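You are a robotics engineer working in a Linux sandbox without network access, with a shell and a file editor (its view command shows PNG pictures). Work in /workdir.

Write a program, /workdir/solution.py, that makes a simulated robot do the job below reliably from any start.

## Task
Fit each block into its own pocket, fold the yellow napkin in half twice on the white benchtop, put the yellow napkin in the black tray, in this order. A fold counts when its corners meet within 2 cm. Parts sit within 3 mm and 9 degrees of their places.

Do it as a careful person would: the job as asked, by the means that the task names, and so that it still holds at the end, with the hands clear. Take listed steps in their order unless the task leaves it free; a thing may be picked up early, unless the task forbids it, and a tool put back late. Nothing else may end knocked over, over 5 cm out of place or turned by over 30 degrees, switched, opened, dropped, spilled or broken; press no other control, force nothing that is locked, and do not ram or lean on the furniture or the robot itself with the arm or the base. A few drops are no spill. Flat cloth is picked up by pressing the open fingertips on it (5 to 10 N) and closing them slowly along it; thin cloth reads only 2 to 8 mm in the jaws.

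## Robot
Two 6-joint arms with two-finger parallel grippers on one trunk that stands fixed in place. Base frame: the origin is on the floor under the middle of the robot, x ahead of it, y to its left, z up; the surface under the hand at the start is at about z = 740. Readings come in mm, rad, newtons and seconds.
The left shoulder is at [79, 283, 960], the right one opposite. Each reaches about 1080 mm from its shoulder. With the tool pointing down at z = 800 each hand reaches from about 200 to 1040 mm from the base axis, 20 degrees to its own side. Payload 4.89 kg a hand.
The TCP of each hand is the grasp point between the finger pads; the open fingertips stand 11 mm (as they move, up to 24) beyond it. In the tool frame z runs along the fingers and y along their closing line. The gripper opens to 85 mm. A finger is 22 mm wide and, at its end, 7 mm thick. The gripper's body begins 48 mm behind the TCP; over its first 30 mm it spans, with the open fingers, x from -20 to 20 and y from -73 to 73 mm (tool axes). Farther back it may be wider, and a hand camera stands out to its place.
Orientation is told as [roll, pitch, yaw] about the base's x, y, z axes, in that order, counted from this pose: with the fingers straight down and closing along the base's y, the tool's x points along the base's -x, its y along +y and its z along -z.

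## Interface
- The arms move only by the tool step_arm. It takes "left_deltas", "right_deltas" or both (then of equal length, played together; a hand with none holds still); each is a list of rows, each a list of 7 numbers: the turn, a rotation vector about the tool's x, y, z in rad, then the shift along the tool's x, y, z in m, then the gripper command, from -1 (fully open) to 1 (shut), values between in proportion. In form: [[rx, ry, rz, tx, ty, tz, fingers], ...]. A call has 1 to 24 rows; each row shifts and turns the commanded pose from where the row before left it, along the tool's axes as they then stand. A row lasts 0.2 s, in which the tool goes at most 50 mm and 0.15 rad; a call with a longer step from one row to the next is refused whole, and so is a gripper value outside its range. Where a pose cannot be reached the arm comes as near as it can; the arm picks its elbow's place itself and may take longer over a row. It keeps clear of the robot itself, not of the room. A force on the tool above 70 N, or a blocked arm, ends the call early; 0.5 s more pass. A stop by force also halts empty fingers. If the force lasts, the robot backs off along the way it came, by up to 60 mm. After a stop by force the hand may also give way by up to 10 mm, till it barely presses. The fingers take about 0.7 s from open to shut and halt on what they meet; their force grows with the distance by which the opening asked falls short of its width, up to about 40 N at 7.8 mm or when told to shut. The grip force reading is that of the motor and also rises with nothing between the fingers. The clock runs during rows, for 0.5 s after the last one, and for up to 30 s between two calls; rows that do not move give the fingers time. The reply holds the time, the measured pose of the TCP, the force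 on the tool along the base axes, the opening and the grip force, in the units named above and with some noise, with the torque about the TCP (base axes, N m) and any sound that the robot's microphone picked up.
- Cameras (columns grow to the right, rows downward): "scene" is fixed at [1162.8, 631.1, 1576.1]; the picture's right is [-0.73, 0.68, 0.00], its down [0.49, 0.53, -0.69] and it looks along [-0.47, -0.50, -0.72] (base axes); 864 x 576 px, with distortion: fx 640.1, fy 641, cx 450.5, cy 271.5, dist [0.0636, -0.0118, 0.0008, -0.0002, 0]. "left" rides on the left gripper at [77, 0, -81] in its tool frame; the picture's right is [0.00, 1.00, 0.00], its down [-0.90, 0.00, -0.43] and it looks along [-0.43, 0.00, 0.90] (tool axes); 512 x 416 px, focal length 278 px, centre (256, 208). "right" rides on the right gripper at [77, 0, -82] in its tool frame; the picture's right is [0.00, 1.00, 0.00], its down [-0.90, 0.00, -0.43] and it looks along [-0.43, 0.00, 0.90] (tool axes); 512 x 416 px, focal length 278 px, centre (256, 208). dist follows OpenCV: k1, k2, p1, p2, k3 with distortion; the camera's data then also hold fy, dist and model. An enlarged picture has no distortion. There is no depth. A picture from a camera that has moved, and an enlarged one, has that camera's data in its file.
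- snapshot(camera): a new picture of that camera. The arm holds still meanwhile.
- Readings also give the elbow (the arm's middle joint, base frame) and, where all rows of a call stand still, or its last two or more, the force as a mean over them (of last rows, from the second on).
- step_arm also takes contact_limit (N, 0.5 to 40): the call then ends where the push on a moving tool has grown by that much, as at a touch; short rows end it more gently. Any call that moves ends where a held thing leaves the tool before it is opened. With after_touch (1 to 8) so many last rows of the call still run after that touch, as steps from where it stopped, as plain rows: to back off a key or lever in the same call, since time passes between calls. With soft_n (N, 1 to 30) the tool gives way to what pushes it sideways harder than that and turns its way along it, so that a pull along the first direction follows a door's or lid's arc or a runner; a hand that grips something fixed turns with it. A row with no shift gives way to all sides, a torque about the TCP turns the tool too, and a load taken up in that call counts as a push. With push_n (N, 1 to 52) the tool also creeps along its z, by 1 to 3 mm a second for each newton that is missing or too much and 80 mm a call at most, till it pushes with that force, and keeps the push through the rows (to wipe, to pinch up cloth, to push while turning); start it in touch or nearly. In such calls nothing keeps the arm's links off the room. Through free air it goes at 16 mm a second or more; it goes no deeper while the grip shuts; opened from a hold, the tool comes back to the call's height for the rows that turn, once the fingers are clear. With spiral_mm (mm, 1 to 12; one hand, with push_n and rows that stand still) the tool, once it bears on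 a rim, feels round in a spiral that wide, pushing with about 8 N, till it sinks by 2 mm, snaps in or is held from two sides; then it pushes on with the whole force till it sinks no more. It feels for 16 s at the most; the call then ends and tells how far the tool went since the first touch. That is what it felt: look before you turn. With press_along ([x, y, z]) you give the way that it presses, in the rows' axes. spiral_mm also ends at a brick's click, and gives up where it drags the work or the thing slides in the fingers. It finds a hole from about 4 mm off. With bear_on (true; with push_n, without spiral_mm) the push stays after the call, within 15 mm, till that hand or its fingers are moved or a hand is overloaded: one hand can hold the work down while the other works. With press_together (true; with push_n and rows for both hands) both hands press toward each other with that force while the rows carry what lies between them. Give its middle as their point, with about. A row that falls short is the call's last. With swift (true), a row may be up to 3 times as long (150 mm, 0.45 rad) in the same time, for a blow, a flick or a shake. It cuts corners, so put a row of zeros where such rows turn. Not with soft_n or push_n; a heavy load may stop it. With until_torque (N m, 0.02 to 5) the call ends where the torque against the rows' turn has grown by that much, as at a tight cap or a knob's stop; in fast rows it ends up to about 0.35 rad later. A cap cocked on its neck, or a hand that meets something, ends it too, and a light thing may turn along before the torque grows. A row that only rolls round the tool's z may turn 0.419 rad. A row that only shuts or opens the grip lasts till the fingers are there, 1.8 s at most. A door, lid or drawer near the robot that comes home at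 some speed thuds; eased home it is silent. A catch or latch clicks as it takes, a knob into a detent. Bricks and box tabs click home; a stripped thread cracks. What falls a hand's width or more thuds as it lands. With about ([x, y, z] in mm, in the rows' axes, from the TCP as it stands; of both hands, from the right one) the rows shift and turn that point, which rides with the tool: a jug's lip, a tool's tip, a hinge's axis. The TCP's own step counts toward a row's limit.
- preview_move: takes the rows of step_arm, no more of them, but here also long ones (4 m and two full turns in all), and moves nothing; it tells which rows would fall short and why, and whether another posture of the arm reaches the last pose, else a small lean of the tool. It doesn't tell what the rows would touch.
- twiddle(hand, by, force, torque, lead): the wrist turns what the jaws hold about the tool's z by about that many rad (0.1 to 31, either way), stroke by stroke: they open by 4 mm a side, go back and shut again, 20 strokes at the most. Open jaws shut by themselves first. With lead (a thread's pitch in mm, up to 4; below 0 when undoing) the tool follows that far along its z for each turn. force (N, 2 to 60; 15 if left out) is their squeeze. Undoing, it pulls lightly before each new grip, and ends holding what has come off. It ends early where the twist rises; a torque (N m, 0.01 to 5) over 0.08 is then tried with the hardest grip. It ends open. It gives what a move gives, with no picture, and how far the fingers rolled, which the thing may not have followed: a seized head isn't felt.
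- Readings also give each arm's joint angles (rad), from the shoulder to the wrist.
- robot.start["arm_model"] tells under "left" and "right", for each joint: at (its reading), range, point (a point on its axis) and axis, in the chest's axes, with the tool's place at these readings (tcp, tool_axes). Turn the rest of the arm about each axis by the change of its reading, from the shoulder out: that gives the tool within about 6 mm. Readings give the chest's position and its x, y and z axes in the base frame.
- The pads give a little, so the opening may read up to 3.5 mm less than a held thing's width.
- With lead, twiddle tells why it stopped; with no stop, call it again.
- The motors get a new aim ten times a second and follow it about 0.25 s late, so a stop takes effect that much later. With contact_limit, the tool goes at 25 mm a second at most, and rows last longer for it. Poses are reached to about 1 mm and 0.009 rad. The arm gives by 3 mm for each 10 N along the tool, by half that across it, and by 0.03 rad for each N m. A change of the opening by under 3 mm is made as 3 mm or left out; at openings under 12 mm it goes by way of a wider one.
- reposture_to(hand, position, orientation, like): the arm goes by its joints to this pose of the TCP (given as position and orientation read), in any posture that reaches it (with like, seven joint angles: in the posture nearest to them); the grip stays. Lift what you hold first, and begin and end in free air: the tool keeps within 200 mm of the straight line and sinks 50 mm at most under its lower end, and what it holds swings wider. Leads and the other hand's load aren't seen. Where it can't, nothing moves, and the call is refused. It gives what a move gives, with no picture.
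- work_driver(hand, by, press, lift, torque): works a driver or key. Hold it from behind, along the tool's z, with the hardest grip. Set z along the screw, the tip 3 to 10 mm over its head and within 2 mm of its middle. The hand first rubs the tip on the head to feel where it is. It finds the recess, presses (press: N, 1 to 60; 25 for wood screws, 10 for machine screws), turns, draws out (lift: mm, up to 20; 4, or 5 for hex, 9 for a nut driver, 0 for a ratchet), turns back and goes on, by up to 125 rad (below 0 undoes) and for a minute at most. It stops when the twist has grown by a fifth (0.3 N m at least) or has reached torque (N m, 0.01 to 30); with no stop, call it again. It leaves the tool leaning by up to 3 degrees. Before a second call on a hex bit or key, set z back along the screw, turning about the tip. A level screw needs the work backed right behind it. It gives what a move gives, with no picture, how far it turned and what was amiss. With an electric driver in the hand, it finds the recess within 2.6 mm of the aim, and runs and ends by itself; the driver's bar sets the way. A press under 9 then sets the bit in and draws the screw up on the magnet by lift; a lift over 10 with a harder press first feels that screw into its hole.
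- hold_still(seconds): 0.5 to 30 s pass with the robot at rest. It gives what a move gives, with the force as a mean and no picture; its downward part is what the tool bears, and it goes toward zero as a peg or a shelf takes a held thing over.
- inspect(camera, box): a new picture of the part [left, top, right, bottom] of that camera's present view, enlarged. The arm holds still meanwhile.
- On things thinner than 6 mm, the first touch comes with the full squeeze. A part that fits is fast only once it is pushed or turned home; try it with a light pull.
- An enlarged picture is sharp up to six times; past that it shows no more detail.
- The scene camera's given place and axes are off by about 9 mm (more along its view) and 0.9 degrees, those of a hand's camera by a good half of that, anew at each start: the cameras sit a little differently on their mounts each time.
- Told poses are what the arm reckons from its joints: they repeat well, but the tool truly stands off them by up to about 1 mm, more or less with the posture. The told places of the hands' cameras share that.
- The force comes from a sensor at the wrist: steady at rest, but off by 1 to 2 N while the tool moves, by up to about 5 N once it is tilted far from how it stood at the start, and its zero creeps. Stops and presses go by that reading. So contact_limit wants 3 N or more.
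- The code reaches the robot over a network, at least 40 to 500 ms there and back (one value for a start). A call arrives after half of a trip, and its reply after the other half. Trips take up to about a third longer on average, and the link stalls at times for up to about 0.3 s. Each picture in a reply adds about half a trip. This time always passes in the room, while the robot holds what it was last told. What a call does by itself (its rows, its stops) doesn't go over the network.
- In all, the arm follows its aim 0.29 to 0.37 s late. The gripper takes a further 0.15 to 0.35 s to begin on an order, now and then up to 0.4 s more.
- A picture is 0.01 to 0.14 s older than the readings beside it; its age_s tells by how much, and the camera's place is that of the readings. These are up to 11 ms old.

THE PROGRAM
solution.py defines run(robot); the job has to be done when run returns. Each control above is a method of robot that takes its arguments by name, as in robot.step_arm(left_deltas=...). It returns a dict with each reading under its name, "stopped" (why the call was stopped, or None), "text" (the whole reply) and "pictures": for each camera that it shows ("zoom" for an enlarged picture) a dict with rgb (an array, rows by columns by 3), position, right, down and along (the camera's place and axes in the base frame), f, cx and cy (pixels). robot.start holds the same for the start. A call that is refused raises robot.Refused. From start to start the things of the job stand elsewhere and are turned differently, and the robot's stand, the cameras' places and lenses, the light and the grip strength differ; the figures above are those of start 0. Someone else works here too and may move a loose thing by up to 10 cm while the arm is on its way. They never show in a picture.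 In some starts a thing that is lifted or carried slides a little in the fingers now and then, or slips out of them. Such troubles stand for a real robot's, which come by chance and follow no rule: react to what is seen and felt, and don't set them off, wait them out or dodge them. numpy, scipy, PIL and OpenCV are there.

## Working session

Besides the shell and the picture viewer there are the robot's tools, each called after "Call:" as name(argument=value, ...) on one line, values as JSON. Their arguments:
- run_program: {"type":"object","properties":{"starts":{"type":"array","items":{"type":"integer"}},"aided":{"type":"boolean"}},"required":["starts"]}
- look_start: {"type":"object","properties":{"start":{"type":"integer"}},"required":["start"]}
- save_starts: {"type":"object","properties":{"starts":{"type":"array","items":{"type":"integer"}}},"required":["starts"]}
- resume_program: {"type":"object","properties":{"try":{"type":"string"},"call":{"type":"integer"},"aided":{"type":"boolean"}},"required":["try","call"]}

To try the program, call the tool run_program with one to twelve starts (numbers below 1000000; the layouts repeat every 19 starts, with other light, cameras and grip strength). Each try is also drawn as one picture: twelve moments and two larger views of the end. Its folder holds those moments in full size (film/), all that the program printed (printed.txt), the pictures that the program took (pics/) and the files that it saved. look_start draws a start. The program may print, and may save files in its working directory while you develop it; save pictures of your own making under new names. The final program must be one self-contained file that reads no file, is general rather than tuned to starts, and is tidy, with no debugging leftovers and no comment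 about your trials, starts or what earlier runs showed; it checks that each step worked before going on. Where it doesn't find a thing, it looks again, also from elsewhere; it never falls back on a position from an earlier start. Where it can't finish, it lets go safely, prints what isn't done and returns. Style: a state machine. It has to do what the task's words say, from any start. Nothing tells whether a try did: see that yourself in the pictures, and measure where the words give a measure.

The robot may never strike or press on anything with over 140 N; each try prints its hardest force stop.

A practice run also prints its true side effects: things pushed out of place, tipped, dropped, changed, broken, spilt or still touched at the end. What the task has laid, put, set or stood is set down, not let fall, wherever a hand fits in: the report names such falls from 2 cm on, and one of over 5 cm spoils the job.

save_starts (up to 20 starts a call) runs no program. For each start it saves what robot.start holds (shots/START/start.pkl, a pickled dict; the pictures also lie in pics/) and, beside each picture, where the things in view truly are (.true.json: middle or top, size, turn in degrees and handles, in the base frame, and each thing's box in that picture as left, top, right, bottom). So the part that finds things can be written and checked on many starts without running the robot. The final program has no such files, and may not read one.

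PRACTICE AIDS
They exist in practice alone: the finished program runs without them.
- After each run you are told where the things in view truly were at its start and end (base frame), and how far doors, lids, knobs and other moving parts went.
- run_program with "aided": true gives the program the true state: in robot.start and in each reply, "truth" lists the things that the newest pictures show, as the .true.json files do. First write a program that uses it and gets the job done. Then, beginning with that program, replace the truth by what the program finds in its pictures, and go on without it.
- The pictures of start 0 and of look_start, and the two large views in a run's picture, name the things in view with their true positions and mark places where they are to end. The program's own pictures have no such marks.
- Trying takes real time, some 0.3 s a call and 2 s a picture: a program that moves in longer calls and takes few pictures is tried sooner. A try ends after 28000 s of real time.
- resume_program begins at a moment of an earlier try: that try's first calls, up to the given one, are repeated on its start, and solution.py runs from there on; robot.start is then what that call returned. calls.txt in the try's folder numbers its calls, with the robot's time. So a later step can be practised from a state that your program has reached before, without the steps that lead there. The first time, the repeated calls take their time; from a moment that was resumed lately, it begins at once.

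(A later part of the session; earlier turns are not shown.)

```bash
cd /workdir && sed -n 1,330p src/p8_napkin.py
```

```text
# ---------------------------------------------------------------- handling the napkin

SPREAD_OPENING = 38.0
FOLD_OPENING = 50.0
SLIDE_OPENING = 76.0
SLIDE_LAG = 1.03
PINCH_INSET = 18.0
HEM_INSET = 36.0
PINCH_FORCE = 7.0
FOLD_FORCE = 12.0
HALF_LENGTH = 333.0
QUARTER_SIDE = 164.0
OVERHANGS = {HALF_LENGTH: 24.0, QUARTER_SIDE: 26.0}
EDGE_PITCHES = (0.85, 0.75, 0.62)
FINGER_HALF = 11.0
FRONT_MARGIN = 22.0
TOWARD_CORNER = 47.0
ACROSS = -np.pi / 2
AWAY, TOWARD = 1, -1
FOLD_LEANS = (0.0, 0.15, 0.3, 0.4)
ANY_LEAN = (0.0, 0.2, -0.2, 0.38, -0.38, 0.52, -0.55)

Spot = namedtuple("Spot", "index place cornered worth")
Pair = namedtuple("Pair", "merit first second whole")
Hold = namedtuple("Hold", "yaw pitch")
Station = namedtuple("Station", "middle line span height tilt", defaults=(0.0,))
Grasp = namedtuple("Grasp", "cost places line holds opening")


def tips_at(place, height, yaw, pitch, opening=0.0):
    """The pose with the fingertips' lower edge at a height over a place on the bench."""
    tip = at_height(place, BENCH_Z + height + FINGER_HALF * abs(np.sin(pitch)))
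    return tool_pose(tip, yaw, pitch).backed(tip_reach(opening))


def pitched(origin, run, height, pitch, twist, opening=0.0):
    """The pose of a hand that points down and along a frame's x, one finger over the other,
    with its lower pad's end at a run and a height."""
    axes = turn(0, -pitch) @ turn(np.pi / 2 + twist) @ FINGERS_DOWN
    tip = np.array([run, 0, height]) + opening / 2 * np.array([np.cos(pitch), 0, np.sin(pitch)])
    return origin @ Frame(tip, axes).backed(tip_reach(opening))


def scooping(ledge, pitch, twist):
    """The opening and the poses with which the lower finger goes under cloth that droops over a ledge and lifts it."""
    depth = min(34, FULL_OPENING * np.sin(pitch) - 17)
    opening = min(FULL_OPENING, (depth + 22) / np.sin(pitch))
    deepest = -5 - 12 * (EDGE_PITCHES[0] - pitch), -depth
    path = (-45, 90), (-38, 10 - depth), (-26, -depth), deepest, (-9, -12), (-2, 10)
    return opening, [pitched(ledge, run, height, pitch, twist, opening) for run, height in path]


def station_at(left, right, height=0.0):
    return Station((left + right)[:2] / 2, heading(right - left), float(length((right - left)[:2])), height)


def lift_to(here, start):
    """Stations that lift cloth straight up and take it to the one from which it is laid down."""
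    height, turning = min(start.height, 215), wrap(start.line - here.line)
    return [Station(here.middle + (start.middle - here.middle) * t, here.line + turning * t, here.span,
                    height + (start.height - height) * min(1, 2 * t)) for t in (0, 0.25, 0.5, 0.75, 1)]


def tip_of(arm):
    return arm.pose.backed(-tip_reach(arm.opening)).p


def pinch_spots(scene):
    """Places just inside the outline that are worth a pinch: the ends of hems and other points that stick out."""
    cloth = scene.napkin
    outline, count = cloth.outline, len(cloth.outline)
    inner = cloth.plan.places[cloth.depth >= PINCH_INSET]
    marks = [(int(length(outline - hem.points[end]).argmin()), cornered, 1.0)
             for hem in cloth.hems for end, cornered in zip((0, -1), hem.cornered)]
    bend = cloth.bends(10)
    peaks = np.flatnonzero((bend > 0.55) & (bend == ndimage.maximum_filter1d(bend, 15, mode="wrap")))
    marks += [(int(k), False, 0.5) for k in peaks]
    marks += [(k, False, -0.5) for k in range(0, count, 6)]
    spots = []
    for index, cornered, worth in sorted(marks, key=lambda mark: (-mark[1], -mark[2])):
        if all(min((index - s.index) % count, (s.index - index) % count) > 8 for s in spots):
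            spots.append(Spot(index, inner[length(inner - outline[index]).argmin()], cornered, worth))
    return [spot for spot in spots if scene.inland(spot.place) > 16]


def spreading_pairs(scene, rumpled, random, doubt):
    """Pairs of places to take the napkin by, with their merits: best are those far apart along one hem,
    and away from the rumpled places at which it was last held. The cloth lies to the left of the line
    from the first place to the second."""
    cloth = scene.napkin
    count = len(cloth.outline)
    on_hem = np.zeros(count, bool)
    for hem in cloth.hems:
        on_hem[length(cloth.outline[:, None] - hem.points).argmin(0)] = True
    spots, pairs = pinch_spots(scene), []
    luck = {spot.index: doubt * random.standard_normal() - 60 * any(length(spot.place - p) < 60 for p in rumpled)
            for spot in spots}
    for a in spots:
        for b in spots:
            arc = np.arange(a.index, a.index + (b.index - a.index) % count) % count
            chord = length(cloth.outline[a.index] - cloth.outline[b.index])
            if length(a.place - b.place) > 95 and len(arc) * OUTLINE_STEP < 1.35 * NAPKIN_SIDE:
                straight = chord / (len(arc) * OUTLINE_STEP)
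                merit = min(chord, NAPKIN_SIDE) * (0.3 + 0.7 * on_hem[arc].mean()) * straight ** 1.5
                merit += 25 * (a.worth + b.worth) + 35 * (a.cornered + b.cornered) - 3 * max(0, chord - NAPKIN_SIDE - 5)
                whole = chord > 0.85 * NAPKIN_SIDE and straight > 0.9 and on_hem[arc].mean() > 0.5
                pairs.append(Pair(merit + luck[a.index] + luck[b.index], a.place, b.place, whole))
    return pairs


class NapkinHands:
    """The hands at work on the napkin. A station tells where they are: the middle between their
    fingertips, the heading of the line from the left one to the right one, their distance and height,
    and their tilt about that line."""

    def __init__(self, rig, scene):
        self.rig, self.scene = rig, scene
        self.holds = {}
        self.let_go_at = {}

    # Planning

    def room_at(self, places, half, yaw=0.0):
        """The room between the things on the bench and a rectangle of cloth at each of some places."""
        offsets = (places[:, None] - self.scene.obstacles()[:, :2]) @ turn(yaw)[:2, :2]
        return (np.abs(offsets) - half).max(2).min(1)

    def lane(self):
        """The middle of the clearest square of bench at its front edge, and the room round a napkin there."""
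        x = self.scene.front + FRONT_MARGIN + NAPKIN_SIDE / 2
        places = np.array([(x, y) for y in np.arange(-300, 120, 2.0)])
        room = self.room_at(places, NAPKIN_SIDE / 2)
        best = (np.minimum(room, 30) - 0.04 * np.abs(places[:, 1])).argmax()
        return places[best], room[best]

    def turning_leg(self, near, yaw, angle):
        """Two places between which the halved napkin has room to be turned by an angle. It is drawn on
        meanwhile, or else the end that trails would kink."""
        x, aside, y = np.array(list(product((160, 175, 190), (0, 30, 60), np.arange(-300, 160, 5.0)))).T
        first, last = np.c_[0 * x + 108, y - aside] + (self.scene.front, 0), np.c_[x + self.scene.front, y]
        room = np.min([self.room_at(first + share * (last - first), (HALF_LENGTH / 2, QUARTER_SIDE / 2),
                                    yaw + share * angle) for share in np.linspace(0, 1, 7)], 0)
        best = (np.minimum(room, 8) + 0.3 * x + 0.06 * aside - 0.02 * np.abs(first[:, 1] - near[1])).argmax()
        return first[best], last[best]

    def poses(self, station, holds=None, leaning=True):
        poses = {}
        along = towards(station.line)
        for arm, hold in (holds or self.holds).items():
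            place = station.middle - arm.side * along * station.span / 2
            pose = tips_at(place, station.height, station.line + hold.yaw, hold.pitch)
            tip = pose.backed(-tip_reach(0)).p
            pose = Frame(tip, spin(station.tilt * at_height(along, 0))) @ pose.shifted(-tip)
            poses[arm] = arm.leaning_out(pose, tip) if leaning else pose
        return poses

    def hold_options(self, arm, place, line, stations, opening, swings, leans):
        """The holds that a hand can take at a place and keep through some stations, with their costs and
        poses. A swing turns the closing line from square to the hands' line; a lean tips the hand outward."""
        obstacles = self.scene.obstacles()
        options = []
        for swing, flip, lean in product(swings, (0, 1), leans):
            hold = Hold(((arm is self.rig.right) + flip) * np.pi + swing, lean if flip else -lean)
            pose = tips_at(place, 0, line + hold.yaw, hold.pitch, opening)
            if not arm.reaches(pose, pose.raised(70)) or hand_room(pose.raised(5), opening, obstacles, True) < 4:
                continue
            later = [self.poses(station, {arm: hold})[arm] for station in stations]
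            wound = [arm.angles(p)[0] - arm.angles(pose)[0] - wrap(s.line - line) for p, s in zip(later, stations)]
            if arm.reaches(*later) and np.abs(wound).max() < 1.5 and hand_room(later[-1].raised(5), 25, obstacles) > 2:
                strain = length(rotvec_of(later[-1].R.T @ self.poses(stations[-1], {arm: hold}, False)[arm].R))
                cost = abs(lean - leans[0]) + 0.6 * abs(swing) + 0.1 * flip + 3 * strain
                options.append((cost, hold, [pose] + later))
        return options

    def plan_grasp(self, places, stations, opening, swings, leans):
        """The easiest way for the two hands to pinch two places and go through some stations, or None."""
        left, right = self.rig.arms
        line = heading(places[right] - places[left])
        if abs(wrap(line - ACROSS)) > 2.0:
            return None
        if stations[0].height > 100:
            stations = lift_to(station_at(places[left], places[right]), stations[0])[:3] + stations
        options = [self.hold_options(arm, places[arm], line, stations, opening, swings, leans) for arm in (left, right)]
        pairs = sorted(((a[0] + b[0] + 0.2 * (a[1].pitch != b[1].pitch), a, b) for a, b in product(*options)),
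                       key=lambda pair: pair[0])
        for cost, a, b in pairs[:400]:
            if all(self.rig.arm_gap({left: p, right: q}) > 14 for p, q in zip(a[2], b[2])):
                return Grasp(cost, places, line, {left: a[1], right: b[1]}, opening)
        return None

    def trail(self, end, drop, way, run_up=105):
        """Stations that lay hanging cloth down behind the hands. Going away from the robot they draw it
        up over the bench's front edge, so that its lower hem cannot tuck under; coming toward the robot
        they have a run-up for that."""
        front, x = self.scene.front, end.middle[0]
        if way == AWAY:
            path = [(front - 45, drop + 45, 0), (front - 45, drop - 45, 0.7),
                    (front + 0.2 * drop, 0.85 * (drop - 45), 0.7), (front + 0.6 * drop, 0.4 * drop, 0.7)]
        else:
            back = x + drop + run_up - 50
            path = [(back, drop + 45, 0), (back, drop + 10, 0), (x + drop - 60, drop - 60, 0)]
        path += [(x - way * 45, 40, 1), (x - way * 12, end.height + 10, 1)] if end.height < 30 else []
        path += [(x, end.height, 1)]
        return [end._replace(middle=np.array([x, end.middle[1]]), height=height, tilt=end.tilt * share)
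                for x, height, share in path]

    # Taking hold and letting go

    def together(self):
        """The holding hands, in groups that can press in one call."""
        return [[arm for arm, hold in self.holds.items() if hold.pitch == pitch]
                for pitch in {hold.pitch for hold in self.holds.values()}]

    def touch_down(self, poses):
        """Lower the fingertips on to the cloth."""
        for _ in range(3):
            touched = self.rig.move({arm: [pose.raised(-8)] for arm, pose in poses.items()}, step=5, contact_limit=4)
            height = max(arm.pose.p[2] - pose.p[2] for arm, pose in poses.items())
            if height < 12 or max(arm.force[2] for arm in poses) > 3:
                break
        if not touched or height > 18:
            raise Trouble(f"the fingertips came to rest {height:.0f} mm over the bench")

    def approach(self, grasp):
        """Bring the hands over the places of a grasp; gives their poses on the bench."""
        rig = self.rig
        poses = {arm: tips_at(grasp.places[arm], 0, grasp.line + hold.yaw, hold.pitch, grasp.opening)
                 for arm, hold in grasp.holds.items()}
        for arm in poses:
            arm.order = grasp.opening
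        if len(poses) == 2:
            rig.travel_both({arm: pose.raised(70) for arm, pose in poses.items()})
        else:
            rig.travel(*next((arm, pose.raised(70)) for arm, pose in poses.items()))
        rig.go({arm: [pose.raised(35)] for arm, pose in poses.items()}, step=20, rest=2)
        self.holds = dict(grasp.holds)
        return poses

    def press(self, poses, force):
        """Press the fingertips on the cloth, and roll each hand till its two fingers bear alike.
        Gives the options that keep the press."""
        free = {arm: arm.torque[0] for arm in poses}
        self.touch_down(poses)
        options = dict(push_n=force, press_along=straight_down(next(iter(poses.values()))))
        self.rig.play({arm: [arm.still()] * 3 for arm in poses}, **options)
        rolls = dict.fromkeys(poses, 0.0)
        for _ in range(8):
            rows = {}
            for arm in poses:
                bias = (arm.torque[0] - free[arm]) / (force * (arm.opening + 7) / 2000)
                momentum = rolls[arm] if bias * np.sign(rolls[arm]) > 0.8 else 0
                rolls[arm] = 0.008 * bias + momentum if abs(bias) > 0.35 else 0
                tip = Frame(tip_of(arm), spin(rolls[arm] * arm.pose.R[:, 0]))
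                rows[arm] = [arm.row(arm.pose, tip @ arm.pose.shifted(-tip.p)), arm.still(), arm.still()]
            if not any(rolls.values()):
                break
            self.rig.play(rows, **options)
        return options

    def close_along(self, arms, pressing):
        """Shut the fingers slowly while they press, going on where a finger's sticking and slipping ends the call."""
        for _ in range(4):
            rows = {arm: [] for arm in arms}
            for order, arm in product((*np.arange(max(arm.opening for arm in arms) - 1, 12.4, -6.25), 0, 0), arms):
                arm.order = min(order, arm.opening)
                rows[arm].append(arm.still())
            if not self.rig.play(rows, **pressing):
                break

    def pinch(self, grasp, force):
        """Press the open fingertips on the cloth and close them slowly along it."""
        poses = self.approach(grasp)
        for arms in self.together():
            self.close_along(arms, self.press({arm: poses[arm] for arm in arms}, force))
        self.check_held()

    def edge_hold(self, ledge, pitches=EDGE_PITCHES):
        """The pitch and the twist with which the right hand can get under cloth at a ledge, or None."""
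        arm = self.rig.right
        twists = sorted((0, np.pi), key=lambda twist: abs(arm.posture(pitched(ledge, 0, 0, 0, twist)).twist))
        for pitch, twist in product(pitches, twists):
            arm.order, poses = scooping(ledge, pitch, twist)
            if self.rig.allows(arm, self.rig.crossing(arm, poses[0]) + poses[1:]):
                return pitch, twist
        return None

    def take_edge(self, ledge, least):
        """Take the cloth that overhangs a ledge by its faces, with the right hand; gives the hand's pitch and twist."""
        arm, hold = self.rig.right, self.edge_hold(ledge, EDGE_PITCHES + (0.5,))
        if hold is None:
            raise Trouble("the right hand cannot get under the folded napkin's edge")
        arm.order, poses = scooping(ledge, *hold)
        self.rig.travel(arm, poses[0])
        self.holds[arm] = Hold(0.0, hold[0])
        self.rig.go({arm: poses[1:]}, step=(25, 10, 8, 6, 6), rest=1)
        orders = (*np.linspace(arm.order, 13, int(arm.order / 8)), 0)
        poses = [pitched(ledge, -2, 10, *hold, max(order, 4)) for order in orders]
        rows = []
        for arm.order, a, b in zip(orders[1:], poses, poses[1:]):
            rows.append(arm.row(a, b))
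        self.rig.play({arm: rows + [arm.still()] * 2})
        self.check_held(least)
        return hold

    def let_edge_go(self, shift=0 * UP):
        self.rig.set_fingers({self.rig.right: 18})
        self.withdraw(shift, back=30)

    def check_held(self, least=-1.0):
        for arm in self.holds:
            if not least < arm.opening < 14:
                raise Trouble(f"the {arm.name} jaws read {arm.opening:.1f} mm, which is not a good pinch of cloth")

    def lay_hem(self, station, way):
        """Come down while backing off, which lays the hem beyond the pinch outward, and let go."""
        low = station._replace(middle=station.middle - (way * 28, 0), height=5)
        self.carry([low._replace(height=10), low], step=8)
        self.rig.set_fingers({arm: 24 for arm in self.holds})
        self.withdraw(28 * UP)

    def withdraw(self, shift, back=0.0):
        """Draw the hands away from the cloth, by a shift and back along their fingers, and lift them."""
        clear = {arm: arm.pose.backed(back).shifted(shift) for arm in self.holds}
        paths = {arm: [pose, pose.raised(100 - shift[2])] for arm, pose in clear.items()}
        self.let_go_at = {arm: tip_of(arm)[:2] for arm in self.holds}
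        self.holds = {}
        if self.rig.move(paths, step=(10, 35)):
            self.rig.go(paths, step=(10, 35))

    # Carrying
```

```bash
cd /workdir && sed -n 330,610p src/p8_napkin.py
```

```text
    # Carrying

    def station(self):
        a, b = (tip_of(arm) for arm in self.rig.arms)
        return station_at(a, b, (a[2] + b[2]) / 2 - BENCH_Z)

    def paths(self, stations):
        poses = [self.poses(station) for station in stations]
        return {arm: [pose[arm] for pose in poses] for arm in self.holds}

    def carry(self, stations, step=20):
        self.rig.go(self.paths(stations), step)
        self.check_held()

    def hang(self, here, start):
        stations = lift_to(here, start)
        self.carry([here._replace(height=max(here.height, 0) + 20), stations[0]], step=(10, 20))
        self.carry(stations[1:], step=25)

    def draw_taut(self, station, most):
        """Move the hands apart, to some distance at the most, till the cloth pulls; gives their distance."""
        def pull():
            return (self.rig.left.force - self.rig.right.force)[:2] @ towards(station.line) / 2

        slack = pull()
        for _ in range(3):
            stopped = self.rig.move(self.paths([station._replace(span=most)]), 5, contact_limit=3.5)
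            self.check_held()
            if not stopped or pull() - slack > 1.0:
                break
        return self.station().span

    # The steps

    def plan_spread(self, pairs, turn_over):
        """The best grasp for spreading, its stations, the way in which they trail the cloth, and the most
        cloth that can be between the hands. Unless the napkin is to be turned over, a whole hem should trail
        on the side on which it lay, or else it ends up curled over."""
        left, right = self.rig.arms
        lane, _ = self.lane()
        choices = []
        for pair, way, kept in product(pairs, (AWAY, TOWARD), (True, False)):
            ends = np.array([pair.first, pair.second])
            inset = HEM_INSET if pair.whole and kept else PINCH_INSET
            along = unit(pair.second - pair.first)
            ends += (inset - PINCH_INSET) * left_of(along) + 5 * np.array([along, -along])
            places = dict(zip((right, left) if (way == AWAY) == kept else (left, right), ends))
            merit = pair.merit + 20 * (way == AWAY) + kept * (-300 if turn_over else 60 if pair.whole else 10)
            run_ups = ((0, 105), (25, 40)) if way == TOWARD else ((0, 105),)
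            choices += [(merit - cost, places, inset, way, run_up, pair.whole) for cost, run_up in run_ups]
        for _, places, inset, way, run_up, whole in sorted(choices, key=lambda choice: -choice[0])[:300]:
            middle = lane + (way * (NAPKIN_SIDE / 2 - inset - 9) - 9, 0)
            end = Station(middle, ACROSS, NAPKIN_SIDE - 2 * PINCH_INSET, inset + 10)
            stations = self.trail(end, NAPKIN_SIDE - inset, way, run_up)
            narrow = max(length(places[left] - places[right]), 170)
            first = stations[0]
            checked = [first._replace(span=narrow), first, end._replace(span=narrow), end._replace(height=5)]
            grasp = self.plan_grasp(places, checked, SPREAD_OPENING, (0, 0.4, -0.4, 0.8, -0.8), ANY_LEAN)
            if grasp:
                return grasp, stations, way, NAPKIN_SIDE + (-32 if whole else 10)
        return None

    def spread(self, grasp, stations, way, most):
        """Take the napkin by two places, draw it taut between them, and trail it on to the bench."""
        self.pinch(grasp, PINCH_FORCE)
        here = self.station()
        over_bench = stations[0]._replace(middle=np.maximum(stations[0].middle, (self.scene.front + 90, -np.inf)))
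        self.hang(here._replace(span=here.span - 10), over_bench)
        span = min(self.draw_taut(over_bench, most) - 8, stations[0].span + 4)
        stations = [station._replace(span=span) for station in stations]
        self.carry(stations)
        self.lay_hem(stations[-1], way)

    def plan_tug(self, ends, by):
        """A grasp with which one hand holds the cloth down at one of two places while the other draws
        the other place away from it, the last one if there is room; and that other hand. Or None."""
        plans = []
        for backward, puller, reach in product((0, 1), self.rig.arms, (1.0, 0.6)):
            anchor, place = ends[::-1] if backward else ends
            way = unit(place - anchor)
            end = place + by * way
            cramped = min(self.scene.inland(end), self.room_at(end[None], 0)[0]) < 20
            places = {puller: place, self.rig.other(puller): place + max(reach * length(place - anchor), 150) * -way}
            left, right = (places[arm] + (arm is puller) * by * way for arm in self.rig.arms)
            stations = [station_at(left, right, 99), station_at(left, right)]
            grasp = self.plan_grasp(places, stations, 0.0, (0, 0.8, -0.8, 1.57, -1.57), ANY_LEAN)
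            if grasp:
                cost = grasp.cost + abs(grasp.holds[puller].pitch) + 3 * (1 - reach) + 2 * backward + 5 * cramped
                plans.append((cost, grasp, puller))
        return min(plans, key=lambda plan: plan[0])[1:] if plans else None

    def tug(self, grasp, puller, by):
        """Smooth the cloth between the two hands' shut fingers."""
        rig, holder = self.rig, self.rig.other(puller)
        way = at_height(unit(grasp.places[puller] - grasp.places[holder]), 0)
        poses = self.approach(grasp)
        self.touch_down(poses)
        rig.play({holder: [holder.still()] * 3}, push_n=14, bear_on=True, press_along=straight_down(holder.pose))
        count = int(by / 6) + 2
        rows = [puller.still()] * 3 + [puller.row(puller.pose, puller.pose.shifted(way * by / count))] * count
        rig.play({puller: rows + [puller.still()]}, push_n=9, press_along=straight_down(puller.pose))
        self.withdraw(25 * UP)

    def iron(self, corner, out, level=0.0, press=True):
        """Brush a corner of the cloth outward with the shut fingertips, and press its tip flat."""
        rig, obstacles = self.rig, self.scene.obstacles()
        tip = at_height(corner - 4 * out, BENCH_Z + level)
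        choices = [(arm, arm.leaning_out(tips_at(tip, level, heading(out) + quarters * np.pi / 2, 0), tip))
                   for arm, quarters in product(rig.arms, (1, -1))]
        choices = [(arm, pose) for arm, pose in choices
                   if arm.reaches(pose, pose.raised(70)) and hand_room(pose.raised(5), 0, obstacles, True) > 3]
        if choices:
            arm, pose = min(choices, key=lambda choice: choice[1].lean + 0.1 * abs(choice[0].posture(choice[1]).twist)
                            + length(choice[0].base - tip) / 1000)
            inside, arm.order = pose.shifted(at_height(-30 * out, 0)), 0
            rig.travel(arm, inside.raised(70))
            self.holds = {arm: Hold(0.0, 0.0)}
            rig.go({arm: [inside.raised(25), inside.raised(6), pose.raised(6)]}, step=(20, 8, 6))
            if press:
                self.touch_down({arm: pose})
                rig.play({arm: [arm.still()] * 4}, push_n=12, press_along=straight_down(arm.pose))
            self.withdraw(20 * UP)

    def halving_stations(self, span):
        """Stations that lay the hanging halves down with their hems near the bench's front edge."""
        drop = (NAPKIN_SIDE - FOLD_OPENING) / 2 + 5
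        end = np.array([self.scene.front + FRONT_MARGIN + 12 + drop, self.lane()[0][1]])
        return self.trail(Station(end, ACROSS, span, 12, -0.45), drop, AWAY)

    def plan_fold(self, first, second):
        """A grasp at the two ends of the first fold, for the left and the right hand, or None."""
        stations = self.halving_stations(length(first - second))
        places = dict(zip(self.rig.arms, (first, second)))
        return self.plan_grasp(places, [stations[0], stations[-1]], FOLD_OPENING, (0,), FOLD_LEANS)

    def fold(self, grasp):
        """Lift the napkin by the line of the fold so that its halves hang together, and trail it down."""
        self.pinch(grasp, FOLD_FORCE)
        here = self.station()
        start = self.halving_stations(here.span)[0]
        self.hang(here, start)
        self.carry(self.halving_stations(self.draw_taut(start, NAPKIN_SIDE - 22) - 4), step=15)
        self.rig.set_fingers({arm: 22 for arm in self.holds})
        self.withdraw(np.array([FOLD_OPENING / 2, 0, 6]))

    def slide(self, place, stops):
        """Press on the folded napkin at a place and slide it through some stops (x, y and the angle turned so far)."""
        arm, stops, angle = self.rig.right, np.array([(*place, 0), *stops]), stops[-1][2]
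        grasp = Grasp(0.0, {arm: place}, np.copysign(np.pi / 2, angle) - angle, {arm: Hold(0.0, 0.0)}, SLIDE_OPENING)
        pressing = self.press(self.approach(grasp), 9)
        poses = [arm.pose]
        for a, b in zip(stops, stops[1:]):
            count = int(max(length((b - a)[:2]) / 8, abs((b - a)[2]) / 0.09)) + 2
            poses += [Frame(arm.pose.p + at_height(SLIDE_LAG * (step[:2] - place), 0),
                            turn(SLIDE_LAG * step[2]) @ arm.pose.R) for step in np.linspace(a, b, count)[1:]]
        self.rig.play({arm: [arm.row(a, b) for a, b in zip(poses, poses[1:])] + [arm.still()]}, **pressing)
        self.withdraw(20 * UP)

    def find_ledge(self, y, depth):
        """A frame on the bench's edge, with its x pointing inland, at which a folded napkin of some depth can be taken:
        at the front, or, if the robot's stand leaves no room for that, at the side beyond the tray."""
        scene = self.scene
        if scene.side is None:
            middles = np.array([(scene.front + depth / 2, y + aside) for aside in (0, 40, -40, 80, -80, 120)])
            roomy = middles[self.room_at(middles, (depth / 2 + 15, NAPKIN_SIDE / 4)) > 15]
            for pitch, (_, y) in product(EDGE_PITCHES, roomy):
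                ledge = Frame((scene.front, y, BENCH_Z))
                if self.edge_hold(ledge, (pitch,)):
                    return ledge
            scene.find_side()
        return Frame((scene.tray.p[0] + BEHIND_TRAY, scene.side, BENCH_Z), turn(np.pi / 2))

    def slide_to(self, ledge, far, depth):
        """Slide a folded napkin of some depth, given the frame of its far end, till its near end overhangs
        a ledge; gives the angle turned."""
        place, goal = far.carry((-depth / 2, 0, 0))[:2], ledge.carry((depth / 2 - OVERHANGS[depth], 0, 0))[:2]
        angle, stops = wrap(ledge.yaw - far.yaw), []
        if depth == HALF_LENGTH and abs(angle) > 0.3:
            stops = [(*stop, turned) for stop, turned in zip(self.turning_leg(place, far.yaw, angle), (0, angle))]
        if ledge.yaw and goal[0] - place[0] > 50:
            past_tray = self.scene.tray.p[1] + TRAY_HALF + depth / 2 + 20
            stops += [(x, past_tray, angle) for x in (place[0], goal[0])]
        self.slide(place, stops + [(*goal, angle)])
        return angle

    def fold_over(self, ledge, far):
        """Take the halved napkin's overhanging end and roll it over on to the far end. A low start keeps the corners
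        from flopping back, and a higher finish keeps the upper half from dragging the lower one along."""
        arm, near = self.rig.right, ledge.local(far.carry((-HALF_LENGTH, 0, 0)))
        pitch, twist = self.take_edge(ledge @ Frame((0, near[1], 0)), least=1.0)
        path = [(-283, 35, min(pitch, 0.5)), (-263, 50, 0.1), (-228, 50, -0.3), (-178, 45, -0.45), (-123, 58, -0.45),
                (-78, 70, -0.45), (-42, 62, -0.45), (-18, 40, -0.45), (-2, 18, -0.45)]
        poses = [pitched(far, run + near[0] + 2, height, lean, twist) for run, height, lean in path]
        self.rig.go({arm: [arm.leaning_out(pose, pose.backed(-tip_reach(0)).p) for pose in poses]}, step=10, rest=1)
        self.check_held(least=1.0)
        self.let_edge_go(5 * far.R[:, 0])

    def stow(self, ledge, far):
        """Take all layers of the folded napkin at their overhanging hems, and trail it down in the tray.
        The grip is close to the loose corners so that they cannot flop, and the napkin hangs from it on a slant.
        Gives the place of those corners in the tray."""
        rig, arm, half = self.rig, self.rig.right, QUARTER_SIDE / 2
        grip = np.array([OVERHANGS[QUARTER_SIDE] - half, TOWARD_CORNER, 0])
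        slant = (half, -half, 0) - grip
        here = ledge @ Frame((0, ledge.local(far.carry((-QUARTER_SIDE, TOWARD_CORNER, 0)))[1], 0))
        _, twist = self.take_edge(here, least=2.0)

        def along_slant(origin, path):
            return [pitched(origin @ Frame(share * slant), 0, height, lean, twist) for share, height, lean in path]

        rig.go({arm: along_slant(here, [(0.06, 80, 0.55), (0.4, 245, 0.3)])}, step=12)
        for quarters in (0, 1, -1, 2):
            lined_up = self.scene.tray @ Frame((0, 0, 0), turn(ledge.yaw + quarters * np.pi / 2))
            poses = along_slant(lined_up @ Frame(grip),
                                [(1.03, 245, 0.3), (0.98, 205, 0.3), (0.66, 157, 0.45), (0.22, 62, 0.6), (0, 20, 0.6)])
            if rig.allows(arm, poses + [poses[-1].backed(30)]):
                rig.go({arm: poses[:2]}, step=20, rest=2)
                self.check_held(least=2.0)
                rig.go({arm: poses[2:]}, step=10, rest=1)
                self.let_edge_go()
                return lined_up.carry((-half, half, 0))[:2]
        raise Trouble("the right hand cannot lay the napkin in the tray")

    def shift_tray(self, by):
        """Draw the tray sideways with the shut fingers against the inside of its wall."""
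        rig, arm, tray = self.rig, self.rig.right, self.scene.tray
        side = np.sign(by)
        start = tips_at(tray.p[:2] + (0, side * (TRAY_HALF - 32)), TRAY_FLOOR + 8, 0, 0)
        arm.order = 0
        rig.travel(arm, start.raised(45))
        if rig.move({arm: [start]}, step=5, contact_limit=5):
            rig.go({arm: [arm.pose.raised(60)]})
            raise Trouble("the fingers met something over the tray")
        end = start.shifted((0, by + side * 19, 0))
        rig.go({arm: [end, end.shifted((0, -side * 10, 0)), end.shifted((0, -side * 10, 110))]}, step=(5, 10, 35))
        self.scene.tray = tray.shifted((0, by, 0))

    def lone_trail(self, arm):
        """Stations along a diagonal of the lane for cloth that hangs from one hand."""
        middle, half = self.lane()[0], np.array([130.0, arm.side * 130.0])
        path = (1, 470), (1, 430), (-0.6, 70), (-0.9, 40)
        return [Station(middle + share * half, ACROSS, 0, height) for share, height in path]

    def lay_from_one_hand(self, arm):
        """Let the napkin hang from one hand, and trail it on to the bench."""
        stations, tip = self.lone_trail(arm), tip_of(arm)
        self.carry([Station(tip[:2], ACROSS, 0, max(260, tip[2] - BENCH_Z))] + stations, step=25)
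        self.lay_hem(stations[-1], TOWARD)

    def shake_out(self, places):
        """Lift the napkin by the first of some places that a hand can pinch, so that it falls open."""
        for place, arm in product(places, self.rig.arms[::-1]):
            stations = self.lone_trail(arm)[::3]
            swings = 0, 0.8, -0.8, 1.57
            options = self.hold_options(arm, place, ACROSS, stations, SPREAD_OPENING, swings, ANY_LEAN[:5])
            if options:
                cost, hold, _ = min(options, key=lambda option: option[0])
                self.rig.park(self.rig.other(arm))
                self.pinch(Grasp(cost, {arm: place}, ACROSS, {arm: hold}, SPREAD_OPENING), PINCH_FORCE)
                self.lay_from_one_hand(arm)
                return
        raise Trouble("no place of the napkin can be pinched")

    def put_down(self):
        """Set down whatever cloth the hands still hold, and lift them."""
        rig = self.rig
        holding = [arm for arm in self.holds if 0.2 < arm.opening < 14]
        if holding and tip_of(holding[0])[2] > BENCH_Z + 60:
            arm, other = holding[0], rig.other(holding[0])
            if other in self.holds:
                rig.set_fingers({other: SPREAD_OPENING})
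                rig.go({other: [other.pose.raised(40).shifted((0, other.side * 80, 0))]})
                rig.park(other)
            yaw, pitch, _ = tool_angles(arm.pose)
            self.holds = {arm: Hold(yaw - ACROSS, pitch)}
            self.lay_from_one_hand(arm)
        elif self.holds:
            rig.set_fingers({arm: max(arm.opening, SPREAD_OPENING) for arm in self.holds})
            self.withdraw(0 * UP, back=35)
```

```bash
cd /workdir && cat src/p5_napkin_sight.py
```

```text
# ---------------------------------------------------------------- seeing the tray and the bench

TRAY_HALF = 120.0
TRAY_HEIGHT = 30.0
TRAY_FLOOR = 4.0
TRAY_OUTLINE = quad(TRAY_HALF, TRAY_HALF, TRAY_HALF)
TRAY_POINTS = np.vstack([at_height(np.linspace(a, b, 48), z) for z in (8, 19, TRAY_HEIGHT)
                         for a, b in zip(TRAY_OUTLINE, np.roll(TRAY_OUTLINE, -1, 0))])
TRAY = namedtuple("Solid", "corners")(np.vstack([at_height(TRAY_OUTLINE, TRAY_HEIGHT),
                                                 at_height(grown(TRAY_OUTLINE, -4), 0)]))


def spot_tray(picture, colours):
    """The frame at the middle of the tray's underside, from a dark square in a lighter surround; None if
    there is none in view."""
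    dark = colours.bright < 0.42 * np.percentile(colours.bright, 95)
    layer = WORKSPACE.draw(picture, np.where(dark, 1, -1), BENCH_Z + 0.7 * TRAY_HEIGHT)
    offsets = Plan((-216, -216), (217, 217), WORKSPACE.cell).places
    best = (1.4, None)
    for yaw in np.radians(np.arange(-45, 45, 3)):
        out = np.abs(offsets @ turn(yaw)[:2, :2]).max(-1) - TRAY_HALF
        inner, outer = (out <= 0) & (out > -60), (out > 0) & (out < 28)
        score = cv2.filter2D(layer, -1, inner / inner.sum() - outer / outer.sum(), borderType=cv2.BORDER_CONSTANT)
        if score.max() > best[0]:
            best = (score.max(), Frame(at_height(WORKSPACE.places.reshape(-1, 2)[score.argmax()], BENCH_Z), turn(yaw)))
    return best[1]


def track_tray(picture, colours, last, hidden=None):
    """The tray's exact frame, from where it last stood or else from a search of the picture."""
    for guess in (last, spot_tray(picture, colours)):
        if guess is not None:
            fit = fit_block(picture, TRAY, guess, on_level(8, 0.05), (12, 8, 5, 3), hidden)
            if fit.support > 0.5 and fit.error < 1.5:
                return fit.frame
    return None


def bench_edge(picture, colours, plan=WORKSPACE, axis=0):
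    """The x (axis 0) or y (axis 1) at which the white benchtop begins in a plan; None if that is not in view."""
    bright, pale = (plan.draw(picture, image).swapaxes(0, axis)
                    for image in (colours.bright / np.percentile(colours.bright, 95), colours.bench()))
    first = ((pale > 0.5) & (bright > 0.45)).argmax(0)
    before = bright[np.maximum(first - 5, 0), np.arange(len(first))]
    rows = first[(first > 5) & (before > 0) & (before < 0.3)]
    votes = np.convolve(np.bincount(rows, minlength=8), np.ones(7), "same")
    if votes.max() < min(75, len(first) / 2):
        return None
    return float(plan.low[axis] + plan.cell * (np.median(rows[np.abs(rows - votes.argmax()) <= 4]) - 0.5))


# ---------------------------------------------------------------- seeing the napkin

NAPKIN_SIDE = 340.0
NAPKIN_HUE = 46.0
PLAID_PITCH = 34.0
PLAID_STRIPE = 10.0
OUTLINE_STEP = 2.5
FLAT_SIDE = 335.0

Hem = namedtuple("Hem", "points span cornered")
Slack = namedtuple("Slack", "amount ends way")


def yellowness(colours):
    """Saturation in the napkin's hue; shading leaves it alone."""
    off = np.abs((colours.hue - NAPKIN_HUE + 180) % 360 - 180)
    lit = np.clip(colours.bright / np.percentile(colours.bright, 95) * (1 + 2 * colours.saturation) * 8 - 2.4, 0, 1)
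    return np.float32(colours.saturation * lit * np.clip((17 + 0.9 / (colours.saturation + 0.01) - off) / 5, 0, 1))


def signed_area(polygon):
    return float((left_of(polygon) * np.roll(polygon, -1, 0)).sum() / 2)


def resampled(loop, step):
    loop = np.vstack([loop, loop[:1]])
    run = np.r_[0, np.cumsum(length(np.diff(loop, axis=0)))]
    return np.column_stack([np.interp(np.arange(0, run[-1], step), run, c) for c in loop.T])


def stretches(flags):
    """The index ranges in which a closed chain of flags is set."""
    shift = int(np.argmin(flags))
    labels, count = ndimage.label(np.roll(flags, -shift))
    return [np.flatnonzero(labels == k + 1) + shift for k in range(count)]


def see_cloth(picture, colours, plan, excluded, layers):
    """The napkin in a picture, taken to lie so many layers thick; or None."""
    level = BENCH_Z + 1 + 2 * layers
    yellow = plan.draw(picture, yellowness(colours) * ~excluded, level)
    near = cv2.dilate(yellow, disc(4 / plan.cell))
    mask = morph(yellow > np.maximum(0.05, 0.3 * near), cv2.MORPH_CLOSE, 10 / plan.cell)
    for part in blobs(morph(mask, cv2.MORPH_OPEN, 2 / plan.cell), 6000 / plan.cell ** 2):
        if np.percentile(yellow[part], 85) > 0.3:
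            return Cloth(plan, yellow, plan.draw(picture, colours.red, level), ndimage.binary_fill_holes(part))
    return None


class Cloth:
    """The napkin as a picture shows it from above: its outline (anticlockwise), area and free hems.
    The plaid shows in `yellow` and the shading in `red`, which is zero where the picture shows nothing."""

    def __init__(self, plan, yellow, red, mask):
        self.plan, self.yellow, self.red, self.mask = plan, yellow, red, mask
        contour = max(cv2.findContours(np.uint8(mask), cv2.RETR_EXTERNAL, cv2.CHAIN_APPROX_NONE)[0], key=len)
        loop = ndimage.gaussian_filter1d(plan.place(contour[:, 0]), 1.5, axis=0, mode="wrap")
        self.outline = resampled(loop if signed_area(loop) > 0 else loop[::-1], OUTLINE_STEP)
        self.area = signed_area(self.outline)
        self.middle = (self.outline.min(0) + self.outline.max(0)) / 2
        self.whole = bool(plan.read(plan.room(red > 0), self.outline).min() > 4 + plan.cell)
        self.depth = plan.room(mask)
        self.hems = self.find_hems()

    def bends(self, reach):
        """The angle by which the outline turns at each point, over so many points either way."""
        before = self.outline - np.roll(self.outline, reach, 0)
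        after = np.roll(self.outline, -reach, 0) - self.outline
        return np.arctan2((left_of(before) * after).sum(1), (before * after).sum(1))

    def furrows(self):
        """The area of the dark lines that flaps and pleats draw on the cloth."""
        dark = self.red < 0.8 * cv2.morphologyEx(self.red, cv2.MORPH_CLOSE, disc(10 / self.plan.cell))
        return (dark & (self.depth > 20)).sum() * self.plan.cell ** 2

    def hem_scores(self):
        """How well the plaid inside each point of the outline matches that of a hem, for the hems that
        end in a yellow band and for those that end in a pale one."""
        reach = int(0.5 * PLAID_PITCH / OUTLINE_STEP)
        chain = np.stack([np.roll(self.outline, -k, 0) for k in range(-reach, reach + 1)], 1)
        tangent = unit(chain[:, -1] - chain[:, 0])
        depths = np.arange(4.0, 46.0, 1.5)
        along = np.linspace(-0.5, 0.5, 12, endpoint=False) * PLAID_PITCH
        grid = (chain.mean(1)[:, None, None] + depths[:, None, None] * left_of(tangent)[:, None, None]
                + along[:, None] * tangent[:, None, None])
        profile = self.plan.read(self.yellow, grid).mean(2)
        inside = self.plan.read(self.mask, grid).mean((1, 2)) > 0.93
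        swing = profile.std(1) / np.maximum(profile.mean(1), 0.05)
        profile = unit(profile - profile.mean(1, keepdims=True))
        scores = []
        for stripe_at in (PLAID_PITCH - PLAID_STRIPE / 2, PLAID_STRIPE / 2):
            each = []
            for shift in (-2.5, 0, 2.5):
                off = np.abs((depths - stripe_at - shift + PLAID_PITCH / 2) % PLAID_PITCH - PLAID_PITCH / 2)
                template = np.clip((off - PLAID_STRIPE / 2) / 5, -0.5, 0.5)
                each.append(profile @ unit(template - template.mean()))
            scores.append(np.max(each, 0) * inside * np.clip(swing / 0.22, 0, 1))
        return scores

    def find_hems(self):
        hems = []
        count = len(self.outline)
        for score in self.hem_scores():
            good = (ndimage.median_filter(score, 5, mode="wrap") > 0.75) & (np.abs(self.bends(7)) < 0.6)
            for run in stretches(good):
                if len(run) * OUTLINE_STEP >= 25:
                    (first, starts), (last, ends) = self.hem_end(run[::-1]), self.hem_end(run)
                    points = self.outline[np.arange(first, last + 1) % count]
                    hems.append(Hem(points, OUTLINE_STEP * (len(points) - 1), (starts, ends)))
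        return sorted(hems, key=lambda hem: -hem.span)

    def hem_end(self, run):
        """Follows a hem on for as long as it keeps straight; tells where it ends, and whether in a corner."""
        count, way = len(self.outline), int(np.sign(run[-1] - run[0]))
        last = self.outline[run[-min(len(run), 16):] % count]
        tangent = unit(last[-1] - last[0])
        inward = way * left_of(tangent)
        end = run[-1]
        while abs(end - run[-1]) < 14 and abs((self.outline[(end + way) % count] - last.mean(0)) @ inward) < 3.5:
            end += way
        onward = unit(self.outline[(end + 14 * way) % count] - self.outline[(end + 2 * way) % count])
        return end, bool(onward @ inward > 0.93)

    def rectangle(self):
        """The corners (anticlockwise) of the four-sided figure that runs along most of the outline."""
        corners = cv2.boxPoints(cv2.minAreaRect(np.float32(self.outline))).astype(float)
        corners = corners if signed_area(corners) > 0 else corners[::-1]
        for tolerance in (25, 10, 5):
            lines = []
            for a, b in zip(corners, np.roll(corners, -1, 0)):
                along, off = (self.outline - a) @ unit(b - a), (self.outline - a) @ left_of(unit(b - a))
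                near = (np.abs(off) < tolerance) & (along > 10) & (along < length(b - a) - 10)
                if near.sum() < 10:
                    return corners
                vx, vy, x, y = cv2.fitLine(np.float32(self.outline[near]), cv2.DIST_HUBER, 0, 0.01, 0.01).ravel()
                lines.append(np.cross((x, y, 1), (x + vx, y + vy, 1)))
            meets = np.cross(np.roll(lines, 1, 0), lines)
            corners = meets[:, :2] / meets[:, 2:]
        return corners

    def misfit(self, corners):
        """How far the outline strays from a figure at the worst, and how far it keeps from its corners."""
        return max(np.abs(outside_by(corners, self.outline)).max(),
                   length(self.outline[:, None] - corners).min(0).max() / 1.4)

    def rim(self, point, way):
        """The last place on the cloth along a line through a point; the point itself if the line misses the cloth."""
        line = point + np.arange(-1.5 * NAPKIN_SIDE, 1.5 * NAPKIN_SIDE, 0.5)[:, None] * way
        on_cloth = line[self.plan.read(self.mask, line) > 0.5]
        return on_cloth[-1] if len(on_cloth) else point

    def end(self, point, way):
        """The middle of the edge at which a folded napkin ends along a way from a point."""
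        for _ in range(2):
            across, inside = left_of(way), self.rim(point, way) - 30 * way
            point = (self.rim(inside, across) + self.rim(inside, -across)) / 2
            rims = np.array([self.rim(point + offset * across, way) for offset in (-64, -48, -32, 32, 48, 64)])
            way = left_of(unit(rims[:3].mean(0) - rims[3:].mean(0)))
        return rims.mean(0)

    def plaid_drift(self, places, way):
        """How far along a way the stripes that cross it drift from the first of some places to the last."""
        run = np.linspace(-1.5, 1.5, 41) * PLAID_PITCH
        band = np.linspace(-0.5, 0.5, 12, endpoint=False)[:, None] * PLAID_PITCH * left_of(way)
        profiles = self.plan.read(self.yellow, places[:, None, None] + run[:, None, None] * way + band).mean(2)
        window = np.hanning(len(run))
        profiles = profiles - (profiles @ window)[:, None] / window.sum()
        phase = np.unwrap(np.angle(profiles @ (window * np.exp(2j * np.pi * run / PLAID_PITCH))))
        return (phase[-1] - phase[0]) * PLAID_PITCH / (2 * np.pi)

    def thread(self, point, way):
        """Places on a line from rim to rim, and the length of cloth up to each from the middle of a pale stripe."""
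        start = self.rim(point, -way)
        run = np.arange(0, max(length(self.rim(point, way) - start), 2.0))
        places = start + run[:, None] * way
        band = np.linspace(-0.5, 0.5, 12, endpoint=False)[:, None] * PLAID_PITCH * left_of(way)
        profile = self.plan.read(self.yellow, places[:, None] + band).mean(1)
        wave = (ndimage.uniform_filter1d(profile, int(PLAID_PITCH)) - profile) * np.exp(-2j * np.pi * run / PLAID_PITCH)
        phase = np.unwrap(np.angle(ndimage.gaussian_filter1d(wave, 16, mode="constant")))
        trusted = np.clip(run, min(45, run[-1] / 2), max(run[-1] - 45, run[-1] / 2))
        return places, run + PLAID_PITCH * np.interp(trusted, run, phase) / (2 * np.pi)


class Weave:
    """Parallel lines across the napkin, with the length of cloth from the hem at their
    start to each of their places, as the plaid tells it. Of two opposite hems one is pale. `lacks` is
    the cloth that is missing at each line's start and end."""

    def __init__(self, cloth, points, way):
        self.places, counts = zip(*(cloth.thread(point, way) for point in points))
        readings = []
        for pale in (True, False):
            lengths = [count + (0.5 if pale else -0.5) * PLAID_STRIPE for count in counts]
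            lengths = [own - PLAID_PITCH * np.floor((own[0] + 8) / PLAID_PITCH) for own in lengths]
            lacks = np.array([(own[0], NAPKIN_SIDE - own[-1]) for own in lengths])
            readings.append((np.abs(lacks[:, 0] - 1).sum(), lengths, lacks))
        _, self.lengths, self.lacks = min(readings, key=lambda reading: reading[0])

    def place(self, line, cloth_length):
        return self.places[line][np.abs(self.lengths[line] - cloth_length).argmin()]


class Sheet:
    """The napkin as a four-sided figure; side k runs anticlockwise from corner k."""

    def __init__(self, cloth):
        self.cloth = cloth
        self.corners = cloth.rectangle()
        self.sides = np.roll(self.corners, -1, 0) - self.corners
        self.middle = self.corners.mean(0)
        self.misfit = cloth.misfit(self.corners)

    def way(self, side):
        return unit(self.sides[side % 4] - self.sides[(side + 2) % 4])

    def outward(self, side):
        return -left_of(self.way(side))

    def side_facing(self, direction):
        return max(range(4), key=lambda side: self.outward(side) @ direction)

    def end(self, direction):
        """The frame at the middle of the edge that faces most nearly in a direction, with its x pointing outward."""
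        way = self.outward(self.side_facing(direction))
        near, far = (self.cloth.end(self.middle, sign * way) for sign in (-1, 1))
        return Frame(at_height(far, BENCH_Z), turn(heading(far - near)))

    def mismatch(self, hems):
        """By how much the corners of a halved napkin miss each other. The hidden half mirrors the one on top,
        so that is twice as much as the plaid slants against the crease; `hems` is the side opposite to it."""
        along = -unit(self.sides[(hems + 2) % 4])
        across = left_of(along)
        band = self.middle + np.linspace(62, -62, 4)[:, None] * across
        slid = np.mean([self.cloth.plaid_drift(band + run * along, along) for run in (-112, 112)])
        turned = self.cloth.plaid_drift(self.middle + 25 * across + np.linspace(-145, 145, 6)[:, None] * along, across)
        return 2 * np.hypot(slid * NAPKIN_SIDE / 2 / 124, turned * NAPKIN_SIDE / 290)

    def measures(self, along, across, tolerance, side=0, skew=0.12):
        """Whether the figure is a rectangle of this size."""
        sides = np.roll(self.sides, -side, 0)
        square = np.abs((unit(sides) * np.roll(unit(sides), 1, 0)).sum(1)).max() < skew
        return square and (np.abs(length(sides).reshape(2, 2) - (along, across)) < tolerance).all()

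    def tips(self):
        """The corners, each with the way that leads out of it."""
        return [(corner, unit(corner - self.middle)) for corner in self.corners]

    def dog_ears(self):
        """The tips that the cloth does not fill. The one between the two pale hems always looks a little blunt."""
        runs = np.linspace(0.1, 0.9, 60)[:, None]
        bands = [corner + runs * side + 6 * left_of(unit(side)) for corner, side in zip(self.corners, self.sides)]
        shades = self.cloth.plan.read(self.cloth.yellow, np.array(bands)).mean(1)
        palest = (shades + np.roll(shades, 1)).argmin()
        misses = length(self.cloth.outline[:, None] - self.corners).min(0)
        return [tip for k, tip in enumerate(self.tips()) if misses[k] > (15 if k == palest else 8.5)]

    def nearly_flat(self):
        """Whether no more than pleats or flaps at its edges keep the napkin from lying open."""
        return (self.cloth.area > 0.66 * NAPKIN_SIDE ** 2 and self.misfit < 28 and self.measures(292, 292, 58, skew=0.2)
                and any(hem.span > 200 and any(hem.cornered) for hem in self.cloth.hems))

    def weave(self, side, lines):
        """Lines that run along a side, from near it to near the opposite one."""
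        first, last = (self.corners[k % 4] + self.sides[k % 4] / 2 for k in (side, side + 2))
        inset = 24 * unit(last - first)
        return Weave(self.cloth, np.linspace(first + inset, last - inset, lines), self.way(side))

    def open_from(self, side):
        """The weave along a side if the napkin lies smooth from the hem at that side's start to beyond
        its middle, and no more than a pleat's worth is missing at the far end; else None."""
        if not self.measures(NAPKIN_SIDE - 40, NAPKIN_SIDE - 6, (50, 22), side):
            return None
        along, across = self.weave(side, 5), self.weave(side - 1, 7).lacks[:5]
        smooth = np.abs(along.lacks[:, 0]).max() < 12 and np.abs(np.median(along.lacks[:, 0])) < 6
        return along if smooth and np.abs(across).max() < 12 and along.lacks[:, 1].max() < 95 else None

    def slacks(self):
        """By how much each edge, and each diagonal, is shorter than on a flat napkin, with places at its ends."""
        edges, diagonals = [], []
        for corner, side in zip(self.corners, self.sides):
            way = unit(side)
            a, b = (self.cloth.rim(corner + side / 2 + 20 * left_of(way), end * way) for end in (-1, 1))
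            edges.append(Slack(FLAT_SIDE - length(b - a), np.array([a + 14 * way, b - 14 * way]), way))
        lines = self.corners[2:] - self.corners[:2]
        for corner, line, other in zip(self.corners, lines, lines[::-1]):
            inset = 35 * unit(line)
            ends = np.array([corner + inset, corner + line - inset])
            diagonals.append(Slack((length(other) - length(line)) / np.sqrt(2), ends, unit(line)))
        return edges, diagonals

    def fold_ends(self, weave):
        """Places just inside the two ends of the line across a weave that has half of the cloth before it."""
        ends = [weave.place(line, NAPKIN_SIDE / 2) for line in (0, -1)]
        out = unit(ends[0] - ends[1])
        return [self.cloth.rim(end, way) - 17 * way for end, way in zip(ends, (out, -out))]
```

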